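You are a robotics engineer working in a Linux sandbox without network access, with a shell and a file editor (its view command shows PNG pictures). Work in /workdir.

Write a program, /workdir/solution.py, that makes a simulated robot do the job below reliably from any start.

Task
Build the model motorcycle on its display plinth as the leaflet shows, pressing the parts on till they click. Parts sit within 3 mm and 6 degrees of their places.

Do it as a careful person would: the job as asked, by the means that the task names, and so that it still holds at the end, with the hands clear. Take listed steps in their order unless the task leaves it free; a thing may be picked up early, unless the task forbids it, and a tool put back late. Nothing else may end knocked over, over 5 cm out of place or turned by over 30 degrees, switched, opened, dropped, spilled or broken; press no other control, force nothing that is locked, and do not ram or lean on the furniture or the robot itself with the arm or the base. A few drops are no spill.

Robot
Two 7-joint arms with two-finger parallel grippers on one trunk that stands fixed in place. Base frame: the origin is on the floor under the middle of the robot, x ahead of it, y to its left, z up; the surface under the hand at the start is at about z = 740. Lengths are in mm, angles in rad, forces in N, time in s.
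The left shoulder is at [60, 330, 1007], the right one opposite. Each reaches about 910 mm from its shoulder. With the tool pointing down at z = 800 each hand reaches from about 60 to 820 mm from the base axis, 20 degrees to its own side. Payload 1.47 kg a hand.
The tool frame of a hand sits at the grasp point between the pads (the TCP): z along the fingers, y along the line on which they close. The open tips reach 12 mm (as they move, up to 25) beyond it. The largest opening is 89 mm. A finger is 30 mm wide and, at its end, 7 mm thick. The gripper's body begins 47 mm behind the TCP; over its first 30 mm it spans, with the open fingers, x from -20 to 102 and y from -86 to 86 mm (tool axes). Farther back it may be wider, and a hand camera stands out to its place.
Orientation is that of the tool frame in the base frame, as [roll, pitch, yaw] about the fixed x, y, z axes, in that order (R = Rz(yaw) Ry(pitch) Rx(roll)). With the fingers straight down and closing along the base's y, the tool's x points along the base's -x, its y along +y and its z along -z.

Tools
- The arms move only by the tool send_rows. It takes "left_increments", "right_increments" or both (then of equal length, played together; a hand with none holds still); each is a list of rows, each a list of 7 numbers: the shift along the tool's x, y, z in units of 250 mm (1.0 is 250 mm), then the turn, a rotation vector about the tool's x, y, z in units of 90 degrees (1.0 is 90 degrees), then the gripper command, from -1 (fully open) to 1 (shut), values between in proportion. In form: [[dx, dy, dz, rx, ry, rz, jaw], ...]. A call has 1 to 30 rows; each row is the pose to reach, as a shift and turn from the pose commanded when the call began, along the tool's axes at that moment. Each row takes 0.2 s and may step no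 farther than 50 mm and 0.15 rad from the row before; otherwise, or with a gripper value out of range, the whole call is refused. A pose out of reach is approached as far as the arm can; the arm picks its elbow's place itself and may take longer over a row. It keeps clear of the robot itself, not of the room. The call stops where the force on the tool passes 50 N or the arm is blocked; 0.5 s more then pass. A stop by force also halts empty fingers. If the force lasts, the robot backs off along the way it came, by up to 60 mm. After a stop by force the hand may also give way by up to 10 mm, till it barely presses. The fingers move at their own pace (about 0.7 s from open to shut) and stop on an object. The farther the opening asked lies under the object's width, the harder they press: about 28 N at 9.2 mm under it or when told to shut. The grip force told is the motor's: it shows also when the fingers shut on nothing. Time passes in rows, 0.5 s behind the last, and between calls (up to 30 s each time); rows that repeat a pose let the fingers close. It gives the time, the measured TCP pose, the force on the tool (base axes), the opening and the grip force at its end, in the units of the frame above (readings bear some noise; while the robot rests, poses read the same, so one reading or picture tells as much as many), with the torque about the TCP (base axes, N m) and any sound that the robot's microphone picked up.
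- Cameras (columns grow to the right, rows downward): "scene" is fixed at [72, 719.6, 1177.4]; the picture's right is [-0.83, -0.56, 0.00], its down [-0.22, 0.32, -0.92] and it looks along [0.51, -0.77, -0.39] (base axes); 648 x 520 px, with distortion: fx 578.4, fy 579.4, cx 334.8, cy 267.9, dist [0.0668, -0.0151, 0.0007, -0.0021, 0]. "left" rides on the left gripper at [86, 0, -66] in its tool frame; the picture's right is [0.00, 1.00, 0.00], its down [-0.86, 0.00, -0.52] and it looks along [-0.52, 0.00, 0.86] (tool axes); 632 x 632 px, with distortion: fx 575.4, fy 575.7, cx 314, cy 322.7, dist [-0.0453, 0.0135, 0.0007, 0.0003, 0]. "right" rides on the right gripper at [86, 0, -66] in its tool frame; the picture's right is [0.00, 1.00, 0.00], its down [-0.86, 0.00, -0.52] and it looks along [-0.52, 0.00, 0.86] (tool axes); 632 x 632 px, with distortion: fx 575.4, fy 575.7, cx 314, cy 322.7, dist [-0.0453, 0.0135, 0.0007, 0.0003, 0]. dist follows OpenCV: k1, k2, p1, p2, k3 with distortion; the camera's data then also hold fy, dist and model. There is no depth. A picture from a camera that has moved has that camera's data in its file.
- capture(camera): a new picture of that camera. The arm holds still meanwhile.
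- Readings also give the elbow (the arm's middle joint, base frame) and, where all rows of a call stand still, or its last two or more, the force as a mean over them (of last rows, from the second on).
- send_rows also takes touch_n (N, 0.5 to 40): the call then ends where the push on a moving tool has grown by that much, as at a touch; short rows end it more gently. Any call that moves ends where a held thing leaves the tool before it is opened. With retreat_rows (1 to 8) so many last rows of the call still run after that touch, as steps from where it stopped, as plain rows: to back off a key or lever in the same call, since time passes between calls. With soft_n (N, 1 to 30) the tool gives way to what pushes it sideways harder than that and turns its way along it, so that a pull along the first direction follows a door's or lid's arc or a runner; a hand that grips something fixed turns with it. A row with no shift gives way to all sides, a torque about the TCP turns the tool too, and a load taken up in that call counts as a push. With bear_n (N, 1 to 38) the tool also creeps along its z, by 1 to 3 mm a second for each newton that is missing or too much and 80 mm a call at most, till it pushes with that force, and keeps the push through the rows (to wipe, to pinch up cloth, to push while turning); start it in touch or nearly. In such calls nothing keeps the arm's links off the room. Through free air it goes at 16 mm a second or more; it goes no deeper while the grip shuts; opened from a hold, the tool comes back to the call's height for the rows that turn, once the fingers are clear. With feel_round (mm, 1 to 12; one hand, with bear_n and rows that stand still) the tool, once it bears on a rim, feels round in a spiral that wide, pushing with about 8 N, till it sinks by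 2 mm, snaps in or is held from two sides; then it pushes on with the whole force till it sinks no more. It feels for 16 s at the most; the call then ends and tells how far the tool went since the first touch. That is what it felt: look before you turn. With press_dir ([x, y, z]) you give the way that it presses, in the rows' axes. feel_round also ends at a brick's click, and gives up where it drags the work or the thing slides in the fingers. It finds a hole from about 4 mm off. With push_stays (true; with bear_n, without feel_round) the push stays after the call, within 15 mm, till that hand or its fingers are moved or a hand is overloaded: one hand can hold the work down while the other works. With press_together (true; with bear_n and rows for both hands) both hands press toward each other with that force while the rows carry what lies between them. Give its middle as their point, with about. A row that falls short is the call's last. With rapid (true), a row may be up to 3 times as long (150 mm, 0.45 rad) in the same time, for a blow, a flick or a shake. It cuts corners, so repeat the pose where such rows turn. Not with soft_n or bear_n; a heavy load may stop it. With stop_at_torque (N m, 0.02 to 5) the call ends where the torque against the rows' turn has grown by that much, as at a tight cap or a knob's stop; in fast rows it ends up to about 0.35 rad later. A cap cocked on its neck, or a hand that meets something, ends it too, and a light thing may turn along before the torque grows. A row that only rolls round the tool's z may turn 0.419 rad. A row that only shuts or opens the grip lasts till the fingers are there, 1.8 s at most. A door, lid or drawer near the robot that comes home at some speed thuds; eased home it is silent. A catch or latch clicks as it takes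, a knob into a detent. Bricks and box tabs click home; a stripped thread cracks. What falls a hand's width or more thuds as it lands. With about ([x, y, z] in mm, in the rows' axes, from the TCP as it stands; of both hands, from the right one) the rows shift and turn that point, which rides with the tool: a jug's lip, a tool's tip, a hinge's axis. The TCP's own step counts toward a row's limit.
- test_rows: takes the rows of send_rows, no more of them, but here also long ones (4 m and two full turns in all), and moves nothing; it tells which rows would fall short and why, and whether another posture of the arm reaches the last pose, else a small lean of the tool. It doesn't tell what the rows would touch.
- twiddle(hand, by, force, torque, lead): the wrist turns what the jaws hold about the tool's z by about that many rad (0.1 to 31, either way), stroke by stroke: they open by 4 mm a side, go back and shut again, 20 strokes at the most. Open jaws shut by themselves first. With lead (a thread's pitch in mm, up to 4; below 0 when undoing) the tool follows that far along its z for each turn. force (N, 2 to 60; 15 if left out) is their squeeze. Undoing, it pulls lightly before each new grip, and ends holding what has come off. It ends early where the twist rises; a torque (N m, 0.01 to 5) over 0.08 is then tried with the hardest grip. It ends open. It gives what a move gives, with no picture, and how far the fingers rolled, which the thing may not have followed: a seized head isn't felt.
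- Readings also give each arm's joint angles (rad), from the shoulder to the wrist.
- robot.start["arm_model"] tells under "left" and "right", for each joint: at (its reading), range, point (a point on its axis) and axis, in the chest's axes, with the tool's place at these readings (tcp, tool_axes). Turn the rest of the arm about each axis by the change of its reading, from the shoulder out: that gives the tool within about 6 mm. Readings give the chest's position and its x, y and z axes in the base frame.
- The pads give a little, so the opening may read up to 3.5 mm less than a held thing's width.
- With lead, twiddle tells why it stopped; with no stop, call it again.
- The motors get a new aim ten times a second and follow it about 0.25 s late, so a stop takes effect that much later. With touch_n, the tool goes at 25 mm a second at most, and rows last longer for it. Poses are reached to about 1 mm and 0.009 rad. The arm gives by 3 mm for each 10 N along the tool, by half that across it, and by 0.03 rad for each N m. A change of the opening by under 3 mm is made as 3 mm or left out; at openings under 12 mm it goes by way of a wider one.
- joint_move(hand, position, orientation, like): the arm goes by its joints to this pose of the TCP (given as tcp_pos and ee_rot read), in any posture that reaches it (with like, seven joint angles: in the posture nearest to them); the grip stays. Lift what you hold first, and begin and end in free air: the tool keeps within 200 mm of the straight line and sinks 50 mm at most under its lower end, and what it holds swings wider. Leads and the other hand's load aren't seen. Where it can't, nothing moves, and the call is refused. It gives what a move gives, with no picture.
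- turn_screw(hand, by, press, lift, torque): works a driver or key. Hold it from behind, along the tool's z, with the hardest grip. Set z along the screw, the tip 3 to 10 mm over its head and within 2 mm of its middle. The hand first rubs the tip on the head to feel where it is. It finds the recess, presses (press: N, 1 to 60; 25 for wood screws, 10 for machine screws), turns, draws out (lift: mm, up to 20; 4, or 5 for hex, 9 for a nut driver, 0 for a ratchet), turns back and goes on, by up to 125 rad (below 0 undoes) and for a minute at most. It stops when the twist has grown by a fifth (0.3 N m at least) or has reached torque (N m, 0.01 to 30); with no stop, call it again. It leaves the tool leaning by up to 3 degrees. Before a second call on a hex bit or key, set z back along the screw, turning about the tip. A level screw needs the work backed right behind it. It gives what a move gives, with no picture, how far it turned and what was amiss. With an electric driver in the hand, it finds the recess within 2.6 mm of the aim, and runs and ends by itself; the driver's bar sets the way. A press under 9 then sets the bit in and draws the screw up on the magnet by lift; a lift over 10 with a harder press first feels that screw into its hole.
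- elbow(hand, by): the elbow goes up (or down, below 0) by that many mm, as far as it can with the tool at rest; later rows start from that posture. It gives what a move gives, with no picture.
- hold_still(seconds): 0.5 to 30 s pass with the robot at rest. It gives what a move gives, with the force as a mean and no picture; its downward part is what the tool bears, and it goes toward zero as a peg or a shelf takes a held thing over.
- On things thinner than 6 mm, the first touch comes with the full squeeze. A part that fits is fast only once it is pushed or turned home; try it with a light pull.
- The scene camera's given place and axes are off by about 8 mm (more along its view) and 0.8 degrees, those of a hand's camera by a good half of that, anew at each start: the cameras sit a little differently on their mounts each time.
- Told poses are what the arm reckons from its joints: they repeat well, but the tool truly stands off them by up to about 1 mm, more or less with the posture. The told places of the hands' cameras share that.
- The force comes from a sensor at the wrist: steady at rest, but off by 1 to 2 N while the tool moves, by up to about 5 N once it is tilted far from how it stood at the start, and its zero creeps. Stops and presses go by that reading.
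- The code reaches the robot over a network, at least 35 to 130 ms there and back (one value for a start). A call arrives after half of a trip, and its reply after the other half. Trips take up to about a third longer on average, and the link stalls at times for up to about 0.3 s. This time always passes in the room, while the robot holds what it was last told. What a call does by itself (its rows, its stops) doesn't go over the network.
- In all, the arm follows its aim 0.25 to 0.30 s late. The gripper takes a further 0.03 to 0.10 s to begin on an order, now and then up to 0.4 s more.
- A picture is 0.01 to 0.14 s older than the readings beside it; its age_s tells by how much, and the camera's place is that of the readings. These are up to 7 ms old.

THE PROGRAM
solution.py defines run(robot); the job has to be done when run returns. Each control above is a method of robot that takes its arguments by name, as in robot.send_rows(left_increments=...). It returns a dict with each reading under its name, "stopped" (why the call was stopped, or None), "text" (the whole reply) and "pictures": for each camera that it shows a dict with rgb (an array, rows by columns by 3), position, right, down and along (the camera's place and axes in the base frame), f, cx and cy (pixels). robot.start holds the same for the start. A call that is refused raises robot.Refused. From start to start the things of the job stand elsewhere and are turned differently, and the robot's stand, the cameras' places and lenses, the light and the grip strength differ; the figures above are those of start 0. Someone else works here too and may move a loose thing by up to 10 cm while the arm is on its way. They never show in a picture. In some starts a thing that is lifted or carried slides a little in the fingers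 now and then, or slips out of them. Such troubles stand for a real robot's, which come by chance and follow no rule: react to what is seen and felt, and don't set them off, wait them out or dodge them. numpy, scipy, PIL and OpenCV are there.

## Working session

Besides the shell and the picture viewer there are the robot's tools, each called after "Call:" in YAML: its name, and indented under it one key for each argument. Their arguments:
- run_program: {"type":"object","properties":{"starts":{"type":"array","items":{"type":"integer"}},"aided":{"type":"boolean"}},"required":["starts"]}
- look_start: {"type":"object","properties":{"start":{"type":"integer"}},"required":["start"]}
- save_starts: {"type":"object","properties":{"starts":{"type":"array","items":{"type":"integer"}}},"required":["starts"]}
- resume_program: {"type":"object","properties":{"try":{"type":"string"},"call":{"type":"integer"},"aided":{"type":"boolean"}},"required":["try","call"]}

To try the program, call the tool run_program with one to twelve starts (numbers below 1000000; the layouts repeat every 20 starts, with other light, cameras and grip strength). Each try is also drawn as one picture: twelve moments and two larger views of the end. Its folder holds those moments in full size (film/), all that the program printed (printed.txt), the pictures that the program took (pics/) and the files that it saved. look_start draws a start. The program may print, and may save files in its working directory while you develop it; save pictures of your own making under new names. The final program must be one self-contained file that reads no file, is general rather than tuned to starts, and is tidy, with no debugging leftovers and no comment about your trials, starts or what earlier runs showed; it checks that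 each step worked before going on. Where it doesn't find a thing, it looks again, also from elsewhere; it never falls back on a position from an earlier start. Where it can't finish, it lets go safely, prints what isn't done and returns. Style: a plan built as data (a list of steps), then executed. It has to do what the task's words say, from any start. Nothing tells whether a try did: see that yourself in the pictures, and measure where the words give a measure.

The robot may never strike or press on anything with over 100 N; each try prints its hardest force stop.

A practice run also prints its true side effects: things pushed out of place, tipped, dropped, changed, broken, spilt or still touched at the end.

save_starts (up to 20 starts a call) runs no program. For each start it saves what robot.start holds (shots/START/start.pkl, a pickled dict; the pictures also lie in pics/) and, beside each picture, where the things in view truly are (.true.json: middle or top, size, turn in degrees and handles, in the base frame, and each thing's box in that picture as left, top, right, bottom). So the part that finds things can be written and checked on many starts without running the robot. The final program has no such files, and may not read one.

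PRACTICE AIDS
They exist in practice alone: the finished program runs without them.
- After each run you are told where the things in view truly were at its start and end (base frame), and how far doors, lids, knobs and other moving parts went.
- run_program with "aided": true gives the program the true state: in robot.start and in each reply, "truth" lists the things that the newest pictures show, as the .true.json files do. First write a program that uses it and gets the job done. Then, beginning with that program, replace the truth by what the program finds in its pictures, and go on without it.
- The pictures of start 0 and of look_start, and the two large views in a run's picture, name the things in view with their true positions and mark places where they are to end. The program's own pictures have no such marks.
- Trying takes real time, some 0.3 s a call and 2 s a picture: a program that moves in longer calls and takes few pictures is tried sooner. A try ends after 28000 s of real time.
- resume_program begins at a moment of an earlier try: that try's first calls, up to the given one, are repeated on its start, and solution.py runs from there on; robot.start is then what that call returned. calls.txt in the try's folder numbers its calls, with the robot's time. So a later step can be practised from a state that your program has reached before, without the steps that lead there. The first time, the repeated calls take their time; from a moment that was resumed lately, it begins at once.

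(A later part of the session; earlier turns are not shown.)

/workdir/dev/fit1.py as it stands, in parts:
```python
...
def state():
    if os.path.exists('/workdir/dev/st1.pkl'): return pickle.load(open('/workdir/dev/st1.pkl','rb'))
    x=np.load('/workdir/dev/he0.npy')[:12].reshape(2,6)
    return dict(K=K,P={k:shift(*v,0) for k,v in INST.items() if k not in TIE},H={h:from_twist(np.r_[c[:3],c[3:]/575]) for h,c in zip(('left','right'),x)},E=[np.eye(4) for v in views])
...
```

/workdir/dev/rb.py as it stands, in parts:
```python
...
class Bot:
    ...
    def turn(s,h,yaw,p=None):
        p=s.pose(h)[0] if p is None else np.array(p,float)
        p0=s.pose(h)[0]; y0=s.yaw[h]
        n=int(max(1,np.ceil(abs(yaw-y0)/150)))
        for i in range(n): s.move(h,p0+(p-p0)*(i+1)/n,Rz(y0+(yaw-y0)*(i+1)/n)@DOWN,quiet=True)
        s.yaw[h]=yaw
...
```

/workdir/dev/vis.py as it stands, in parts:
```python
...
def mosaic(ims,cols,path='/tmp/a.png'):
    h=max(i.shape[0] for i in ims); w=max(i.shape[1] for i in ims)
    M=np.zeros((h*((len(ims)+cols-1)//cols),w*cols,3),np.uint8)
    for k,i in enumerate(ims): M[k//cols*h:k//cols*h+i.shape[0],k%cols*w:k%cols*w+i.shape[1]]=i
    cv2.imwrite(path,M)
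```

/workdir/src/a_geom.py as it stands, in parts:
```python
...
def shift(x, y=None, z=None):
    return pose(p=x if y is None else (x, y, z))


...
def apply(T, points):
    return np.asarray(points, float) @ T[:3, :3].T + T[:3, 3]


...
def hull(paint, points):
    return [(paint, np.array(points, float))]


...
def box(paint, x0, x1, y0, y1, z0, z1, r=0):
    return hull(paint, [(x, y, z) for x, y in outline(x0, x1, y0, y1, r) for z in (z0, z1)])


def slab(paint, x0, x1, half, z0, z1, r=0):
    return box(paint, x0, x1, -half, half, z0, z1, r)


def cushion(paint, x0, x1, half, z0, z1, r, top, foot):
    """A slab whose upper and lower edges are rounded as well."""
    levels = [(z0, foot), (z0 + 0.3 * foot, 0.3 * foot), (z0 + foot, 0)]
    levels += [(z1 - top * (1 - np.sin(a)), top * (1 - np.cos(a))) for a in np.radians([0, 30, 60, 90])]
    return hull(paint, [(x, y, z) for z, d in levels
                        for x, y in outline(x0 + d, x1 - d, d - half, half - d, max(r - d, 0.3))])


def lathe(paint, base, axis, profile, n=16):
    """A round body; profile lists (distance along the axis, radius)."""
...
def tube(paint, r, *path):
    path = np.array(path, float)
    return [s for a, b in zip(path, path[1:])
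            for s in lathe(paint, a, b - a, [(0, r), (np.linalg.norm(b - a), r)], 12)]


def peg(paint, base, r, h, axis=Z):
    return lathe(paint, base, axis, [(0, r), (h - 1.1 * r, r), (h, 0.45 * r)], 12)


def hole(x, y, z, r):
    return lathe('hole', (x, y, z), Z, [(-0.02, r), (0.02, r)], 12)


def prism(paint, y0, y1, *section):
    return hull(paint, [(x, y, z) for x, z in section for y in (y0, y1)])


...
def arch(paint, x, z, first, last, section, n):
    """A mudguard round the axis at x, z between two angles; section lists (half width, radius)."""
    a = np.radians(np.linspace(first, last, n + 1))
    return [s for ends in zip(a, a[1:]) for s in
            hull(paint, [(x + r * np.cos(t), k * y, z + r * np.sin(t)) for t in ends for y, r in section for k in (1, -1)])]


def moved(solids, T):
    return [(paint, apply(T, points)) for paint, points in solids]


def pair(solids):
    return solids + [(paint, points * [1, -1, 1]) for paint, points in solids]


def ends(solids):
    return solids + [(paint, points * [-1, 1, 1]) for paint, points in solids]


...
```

```bash
cd /workdir/dev; cat > /tmp/l.py <<'E'
from fit1 import *
import glob
st=state(); KP=st['K']@st['P']['plinth']; print(np.round(KP,4))
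ims=[]
for n in (1,3,14,11,6,19):
    p=vis.Pic(f'/workdir/shots/{n}/pics/000_scene.png'); ims.append(p.img)
vis.mosaic(ims,3,'/tmp/a.png')
E
PYTHONPATH=. python /tmp/l.py; tail -c 1500 /workdir/runs/007_start1/printed.txt
```

```text
0.3 30.7 0.1
1 0.0 22.4
0.3 31.7 0.0
1 0.0 23.0
left to [ 430.  330. 1050.] err [0.3 0.5 1.1] [ 0.0086 -0.      0.0002] None [0.4, -0.4, 0.2] 88.9 0.0
-1 88.9 0.0
-0.5 66.8 0.0
0 43.9 0.1
0.3 30.7 0.0
0.6 17.9 0.0
0.8 8.1 0.1
1 0.0 22.0
clock: 53.1
left_tcp_pos: [430.3, 330.3, 1050.8]
left_ee_rot: [3.133, -0.002, 1.569]
left_wrist_force: [0.5, -0.2, 0.0]
left_mean force: [0.43, -0.22, -0.04]
left_moment: [0.03, 0.08, 0.0]
left_width: 88.9
left_finger_force: 0.0
left_joint angles: [-0.449, -0.408, 0.368, 2.171, 0.147, 1.347, 1.431]
left_elbow: [3.9, 282.0, 1295.0]
right_tcp_pos: [299.5, -298.8, 930.2]
right_ee_rot: [3.142, 0.0, 1.569]
right_wrist_force: [0.2, 0.3, -0.3]
right_mean force: [0.11, 0.28, -0.24]
right_moment: [-0.04, 0.04, 0.0]
right_width: 0.0
right_finger_force: 22.0
right_joint angles: [0.951, -1.07, -0.691, 2.768, -0.607, 1.368, -0.857]
right_elbow: [-49.9, -543.1, 1182.9]
right joints allow a turn about the tool's z of: [5.76, -2.793]
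chest position: [0.0, -0.2, 1007.0]
chest axes: [[1.0, 0.0, 0.0], [0.0, 1.0, 0.0], [0.0, 0.0, 1.0]]
every row is in reachTraceback (most recent call last):
  File "/tmp/l.py", line 1, in <module>
    from fit1 import *
  File "/workdir/dev/fit1.py", line 1, in <module>
    from fit import *
  File "/workdir/dev/fit.py", line 3, in <module>
    exec(open('/workdir/src/a_geom.py').read()); exec(open('/workdir/src/b_view.py').read())
    ~~~~^^^^^^^^^^^^^^^^^^^^^^^^^^^^^^^^^^^^^^^
  File "<string>", line 2, in <module>
ModuleNotFoundError: No module named 'cv2'
```

View /tmp/a.png

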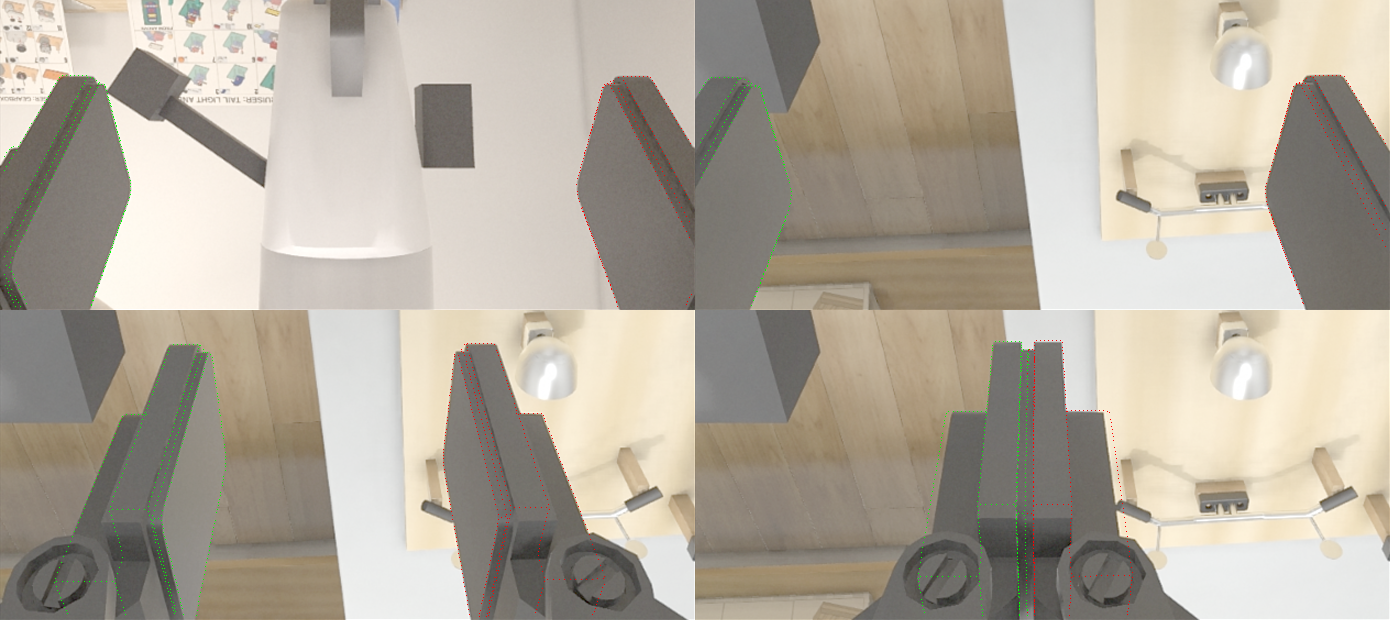

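```bash
cd /workdir/dev; cat > t.py <<'E'
from fit1 import *
st=state(); KP=st['K']@st['P']['plinth']; print(np.round(KP,4))
ims=[]
for n in (1,3,14,11,6,19):
    p=vis.Pic(f'/workdir/shots/{n}/pics/000_scene.png'); ims.append(p.img)
vis.mosaic(ims,3,'/tmp/a.png')
E
python t.py && echo ok
```

```text
[[ 6.980000e-02  9.976000e-01  1.000000e-03  5.603904e+02]
 [-9.976000e-01  6.980000e-02 -2.000000e-04 -1.147090e+02]
 [-3.000000e-04 -1.000000e-03  1.000000e+00  7.456154e+02]
 [ 0.000000e+00  0.000000e+00  0.000000e+00  1.000000e+00]]
ok
```

View /tmp/a.png

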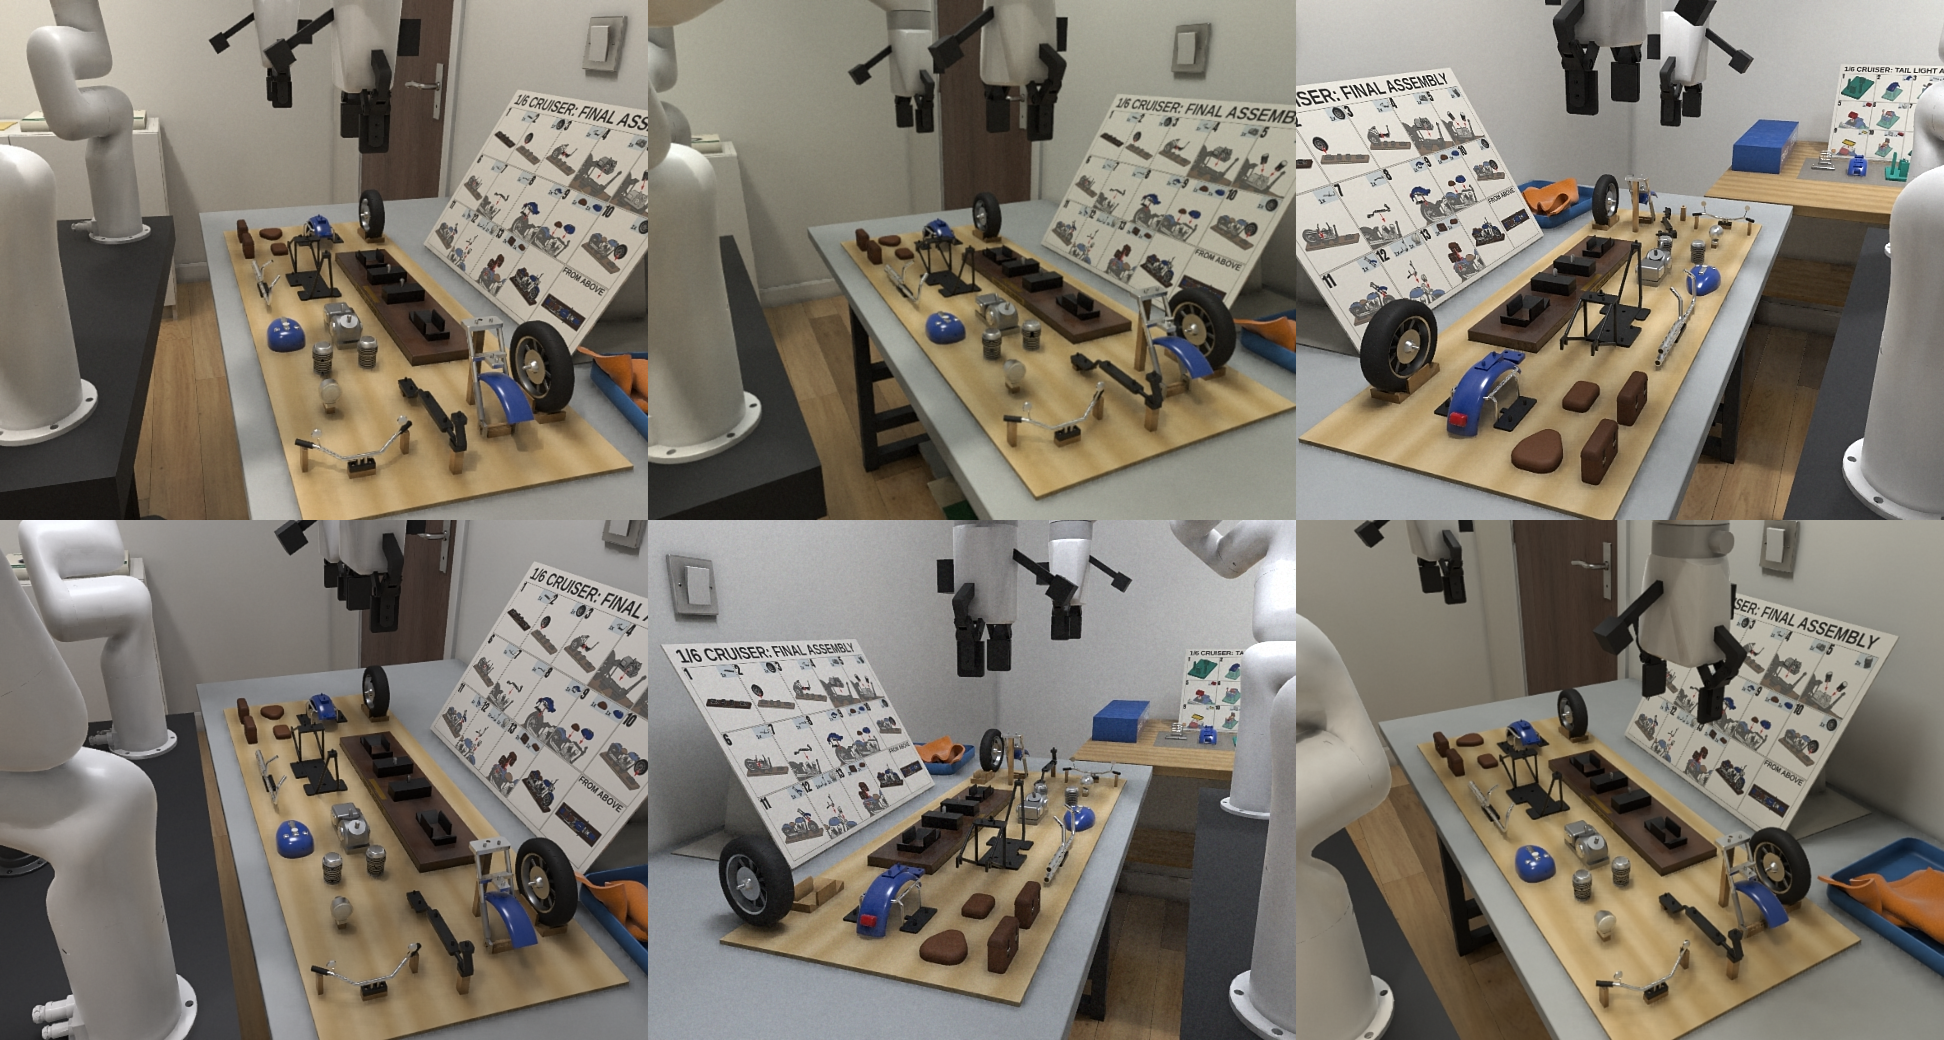

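```bash
cd /workdir/dev; cat > t.py <<'E'
from fit1 import *
def K(fx,fy,yaw): return shift(fx,fy,746)@turn(Z,yaw)@shift(112,123,0)
for n,k,lo,hi in ((1,K(430,-12,-86),(424,246),(514,93)),(6,K(437,89,-89),(1447-1296+648-648+0,0),None),(6,K(437,89,-89),(794-648,868-520),(661-648,643-520)),(6,K(437,89,-89),(934-648,781-520),(855-648,640-520)),(19,K(460,-21,-95),(1772-1296,816-520),(1897-1296,636-520))):
    if hi is None: continue
    p=vis.Pic(f'/workdir/shots/{n}/pics/000_scene.png'); a=apply(inv(k),p.onz(lo,740))[0]
    o=apply(inv(k),p.p); r=p.ray(hi)[0]@k[:3,:3]; print(n,np.round(a),np.round(o+r*(a[0]-o[0])/r[0]))
E
python t.py
```

```text
1 [-277.  168.   -6.] [-277.  345.  307.]
6 [-222.  158.   -6.] [-222.  349.  317.]
6 [324. 174.  -6.] [324. 366. 315.]
19 [147. 216.  -6.] [147. 448. 276.]
```

```bash
cd /workdir; git init -q . 2>/dev/null; cat > .gitignore <<'E'
runs/
shots/
pics/
start0/
__pycache__/
*.pkl
E
cat > src/b_models.py <<'E'
# ---------------------------------------------------------------- the kit (x to the motorcycle's front, z up)

def chock(paint, x, z, half):
    ramp = prism(paint, -half - 4, half + 4, (16, 0), (37, 0), (37, 11.5), (34, 11.5))
    wall = hull(paint, [(u, half + y, w) for u in (-19, 19) for y, w in ((0, 0), (4, 0), (4, 21), (2, 21), (0, 15.3))])
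    return moved(ends(ramp) + pair(wall), shift(x, 0, z))


def wheel(tread, shoulder, half, axle):
    tyre = [(-half, 46.9), (-shoulder, 51.85), (-tread, 53.6), (tread, 53.6), (shoulder, 51.85), (half, 46.9)]
    return moved(lathe('rubber', (0, 0, 0), Y, tyre, 48) + tube('chrome', 2.2, (0, -axle, 0), (0, axle, 0)), shift(0, 0, 53.2))


def rounded(paint, rim, levels):
    """A body that is symmetric in y: its rim (x, half width), scaled and shifted at each level."""
    return hull(paint, [(x * long + ahead, side * y * wide, z) for z, long, wide, ahead in levels
                        for side in (1, -1) for x, y in rim])


BOARD = box('wood', -440, 440, -250, 100, -6, 0)
PLINTH = (slab('walnut', -204.5, 204.5, 51.4, 0, 16, 1.5) + box('brass', -34, 34, -48, -39.1, 16, 16.4)
          + slab('black', -62, -33, 32, 16, 36) + slab('black', 16, 46, 32, 16, 36)
          + peg('chrome', (-40, 0, 36), 3, 13.6) + peg('chrome', (24, 0, 36), 3, 13.6)
          + chock('black', -136, 16, 15.4) + chock('black', 136, 16, 12.4))
STANDS = [
    moved(chock('stand', 0, 0, 15.4), shift(-320, 60, 0)),
    moved(chock('stand', 0, 0, 12.4), shift(320, 60, 0)),
    moved(slab('stand', -78.85, -68.85, 5, 0, 8) + slab('stand', 62.15, 72.15, 5, 0, 30), shift(338.15, -85, 0)),
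    moved(slab('stand', -55.2, -45.2, 5, 0, 107) + slab('stand', 5.8, 15.8, 14, 0, 10)
          + tube('stand', 2.2, (10.8, -23, 12), (10.8, 23, 12)), shift(350.2, -13, 0)),
    moved(slab('stand', -4.7, 4.8, 13.9, 0, 8) + pair(box('stand', -27.8, -16, 52.2, 58, 0, 27.9)), shift(384.7, -180, 0)),
    moved(slab('stand', -9, 10.3, 5, 0, 8), shift(269.5, -185, 0)),
]
LEAFLET = prism('paper', -420, 420, (130, -6), (310, 330), (450, 330), (450, -6))

WIDE_WHEEL = wheel(8.2, 11.8, 14.55, 24)
NARROW_WHEEL = wheel(5.2, 8.8, 11.6, 22)
FRAME = (slab('black', -40.2, 75.8, 21, 0, 4) + hole(-10.2, 0, 4, 3.1) + hole(53.8, 0, 4, 3.1)
         + box('black', -38.2, 15.8, -42, -20.9, 0, 4, 2.5)
         + peg('black', (-30.2, -28.8, 4), 2, 6) + peg('black', (7.8, -28.8, 4), 2, 6)
         + slab('black', -52.2, -27.2, 23.5, 66, 70, 2.5) + lathe('black', (-33.2, 0, 70), Z, [(0, 5), (2, 5)])
         + peg('black', (-33.2, 0, 72), 2, 5.8)
         + slab('black', 101.9, 113.7, 7, 87, 94, 1.5) + peg('black', (107.8, 0, 94), 2, 6)
         + pair(box('black', 41.8, 77.8, 20.9, 36, 0.7, 4, 4.5) + peg('black', (-47.2, 9, 70), 2, 6)
                + tube('black', 2.3, (-37.2, 21.5, 3), (-37.2, 21.5, 66.5))
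                + tube('black', 2.3, (-50.05, 21.5, 67.25), (-97.75, 21.5, 40.2))
                + tube('black', 2.3, (-36.7, 21.5, 2.3), (-97.1, 21.5, 33))
                + box('black', -113.7, -98.7, 19.3, 22.8, 36.3, 41) + box('black', -113.7, -109.3, 19.3, 22.8, 26.3, 37)
                + box('black', -103.1, -98.7, 19.3, 22.8, 26.3, 37)
                + tube('black', 2.4, (74.1, 18, 3.5), (81.7, 17.1, 15.8), (106.7, 5, 87))))
ENGINE = (slab('alloy', -44.8, 43, 18, 0, 9.6, 1.5) + cushion('alloy', -44.8, -9.2, 18, 7, 33.2, 3.5, 3, 1)
          + lathe('alloy', (17.05, 0, 18), Y, [(-18, 19.2), (-15, 21.9), (15, 21.9), (18, 19.2)], 24)
          + moved(ends(moved(lathe('alloy', (0, 0, 0), Z, [(-14, 12.6), (0, 12.6)], 24) + peg('alloy', (0, 0, 0), 3, 12.4),
                             shift(14.5, 0, 38.5) @ turn(Y, 22.5))), shift(17.05, 0, 0))
          + hull('chrome', np.vstack([lathe('chrome', (x, 0, 18.3), Y, [(17, r), (21.5, r), (24, r - 2)])[0][1]
                                      for x, r in ((-27.4, 10.9), (16.05, 9.2))]))
          + lathe('chrome', (17.05, 0, 20.7), Y, [(-17, 10.9), (-21, 9.6), (-22, 8)])
          + box('chrome', -38.2, -15.4, -20.5, -17, 11.4, 28.7))
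CYLINDER = (lathe('fins', (0, 0, 0), Z, [(0, 12), (25, 12)], 24) + lathe('fins', (0, 0, 0), Z, [(25, 13.8), (32, 13.8)], 24)
            + lathe('chrome', (0, 0, 0), Z, [(32, 13.85), (36.5, 11.8), (38.8, 10.1), (39, 6)], 24))
EXHAUST = (box('black', -23.8, 25.8, -4.9, 12.2, 0, 6.3, 1.5) + hole(-18.05, 8.1, 6.3, 2.1) + hole(20, 8.1, 6.3, 2.1)
           + tube('chrome', 4.4, (-98.2, 0, 11), (-8, 0, 11)) + tube('chrome', 4.4, (-86.15, 0, 21.3), (-8, 0, 21.3))
           + tube('chrome', 2.9, (-8, 0, 11), (81.7, 0, 12.7), (88, 0, 16.75), (92.8, 1, 45.1), (82.8, 17.2, 61.25))
           + tube('chrome', 2.9, (-8, 0, 21.3), (1.7, 0, 20.8), (8.15, 0, 24.8), (11.6, 1, 47.95), (17.9, 17.9, 61.95)))
BACKBONE = (slab('black', -79.85, -44, 9, 15.1, 18.7, 1.5) + slab('black', -79.85, -67, 9, 8, 15.1, 1.5)
            + peg('black', (-74.85, 0, 18.7), 2, 6) + peg('black', (-56.85, 0, 18.7), 2, 6)
            + tube('black', 2.7, (-43.8, 0, 17.6), (-30.9, 0, 33.5), (62, 0, 34.8))
            + slab('black', -22.85, 45.15, 7, 32, 38, 2) + peg('black', (-10.85, 0, 38), 2, 6) + peg('black', (35.15, 0, 38), 2, 6)
            + slab('black', 60.15, 74.15, 7, 30, 37, 1.5) + tube('black', 4.9, (75.2, 0, 39.6), (64.6, 0, 59.35))
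            + slab('black', 57.15, 71.15, 7, 59, 65, 2.5) + peg('black', (64.15, 0, 65), 2, 6))
FENDER = (arch('blue', -1.3, -7.3, 31.8, 173.7, [(18, 50.9), (17.2, 55.2), (14.2, 57.7), (5, 59.6)], 14)
          + slab('blue', 45.65, 63.65, 14, 29, 35, 1.5) + slab('blue', -9.35, 24.65, 8, 44, 54)
          + peg('blue', (-3.35, 0, 54), 2, 6) + peg('blue', (18.65, 0, 54), 2, 6)
          + moved(cushion('red', -5.8, 5.8, 8.7, -3, 7.65, 2, 2, 0.5), shift(-53.8, 0, 18.2) @ turn(Y, -65))
          + pair(hole(57.65, 9, 35, 2.1) + box('black', -35.35, 24.65, 26.3, 49, 0, 3, 2) + box('black', -9, -2.4, 19.7, 28, 0, 3)
                 + peg('black', (-21.35, 40, 3), 2, 6) + peg('black', (10.65, 40, 3), 2, 6)
                 + tube('chrome', 1.5, (-33, 22.3, 35.2), (31, 22.3, 35.2))
                 + tube('chrome', 1.4, (-27.7, 22.3, 35.2), (-27.7, 27.7, 24), (-27.7, 27.7, 3))
                 + tube('chrome', 1.4, (18.8, 22.3, 35.2), (18.8, 27.7, 24), (18.8, 27.7, 3))))
SADDLE = rounded('leather', [(-28.4, 5), (-27.55, 13.8), (-22.9, 21.5), (-17.4, 24.7), (-9, 25.05), (-1, 24.2), (7, 20.6),
                             (22.6, 11), (26.45, 6.9), (27.8, 2)],
                 [(0, 1, 1, 0), (7, 1, 1, 0), (10, 0.95, 0.95, 0), (12.3, 0.8, 0.8, 0)])
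TANK = (rounded('blue', [(-41.5, 3), (-39.8, 7.8), (-33.5, 13.4), (-19.6, 20.8), (-6, 25.5), (6, 26.6), (17.5, 26.85),
                         (27, 25), (35.9, 20.1), (40.6, 11.2), (41.5, 3)],
                [(0, 1.02, 1.03, 0), (7, 1, 1, 0), (13.6, 0.92, 0.97, 1.7), (20.5, 0.77, 0.85, 3.8), (24, 0.61, 0.61, 7.25),
                 (25.5, 0.3, 0.25, 9)])
        + slab('chrome', -13.5, 25.35, 4.2, 22, 27, 1.5) + pair(lathe('chrome', (20, 14, 18), Z, [(0, 4), (8.7, 4)])))
FORK = (slab('chrome', -56.2, -36.2, 23, 107, 113, 4.5) + hole(-50.2, 0, 113, 2.2)
        + slab('chrome', -29.5, -21.4, 22, 77, 82, 2) + slab('chrome', -21.4, -2.2, 7, 77, 82, 1.5)
        + peg('chrome', (-17.2, 0, 82), 2, 6) + peg('chrome', (-7.2, 0, 82), 2, 6)
        + arch('blue', 10.8, 12, 39.5, 132.3, [(14.5, 51.8), (14, 54.9), (11.5, 57.2), (4, 58.7)], 9)
        + pair(peg('chrome', (-42.2, 9, 113), 2, 6) + tube('chrome', 2.9, (-41.3, 19, 107.4), (-12.7, 19, 56))
               + tube('alloy', 4.1, (-12.7, 19, 56), (6.9, 19, 20.6)) + box('alloy', 3.3, 18.3, 17.3, 20.8, 14.3, 19)
               + box('alloy', 3.3, 7.7, 17.3, 20.8, 4.3, 15) + box('alloy', 13.9, 18.3, 17.3, 20.8, 4.3, 15)))
HANDLEBAR = (slab('black', -4.9, 5.5, 13.9, 8, 14, 1.5) + tube('chrome', 2, (0, -19, 21.8), (0, 19, 21.8))
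             + pair(hole(0.4, 9, 14, 2.1) + tube('chrome', 1.6, (0, 3.2, 14), (0, 3.2, 22))
                    + tube('chrome', 2, (0, 19, 21.8), (-10.8, 40.4, 31.1), (-15.9, 46.7, 31.1))
                    + tube('black', 3.2, (-15.9, 46.7, 31.1), (-26.9, 62, 31.1))
                    + tube('chrome', 0.9, (-10, 40.5, 32), (-6.8, 43.8, 46.3))
                    + lathe('chrome', (-7.3, 45, 51.2), X, [(-0.8, 5.3), (0.8, 5.3)])))
LAMP = (slab('chrome', -8.7, 10, 6, 8, 14, 1.5)
        + lathe('chrome', (0, 0, 27.85), X, [(-12.8, 1), (-10.5, 6), (-7, 9.9), (1, 13.2), (9.7, 14), (11.9, 10.9), (13.5, 5)], 24))
PANNIER = cushion('leather', -28, 28, 9.5, 0, 28, 4, 1, 0.5) + cushion('leather', -28.4, 28.4, 10, 27, 38, 5, 7.15, 1)
PAD = cushion('leather', -24, 24, 16, 0, 12, 8, 5.4, 0.6)

E
git mv -k src/b_view.py src/c_view.py 2>/dev/null || mv src/b_view.py src/c_view.py; sed -i 's#src/b_view.py#src/c_view.py#' dev/fit.py; ls src
```

```text
a_geom.py
b_models.py
c_view.py
```

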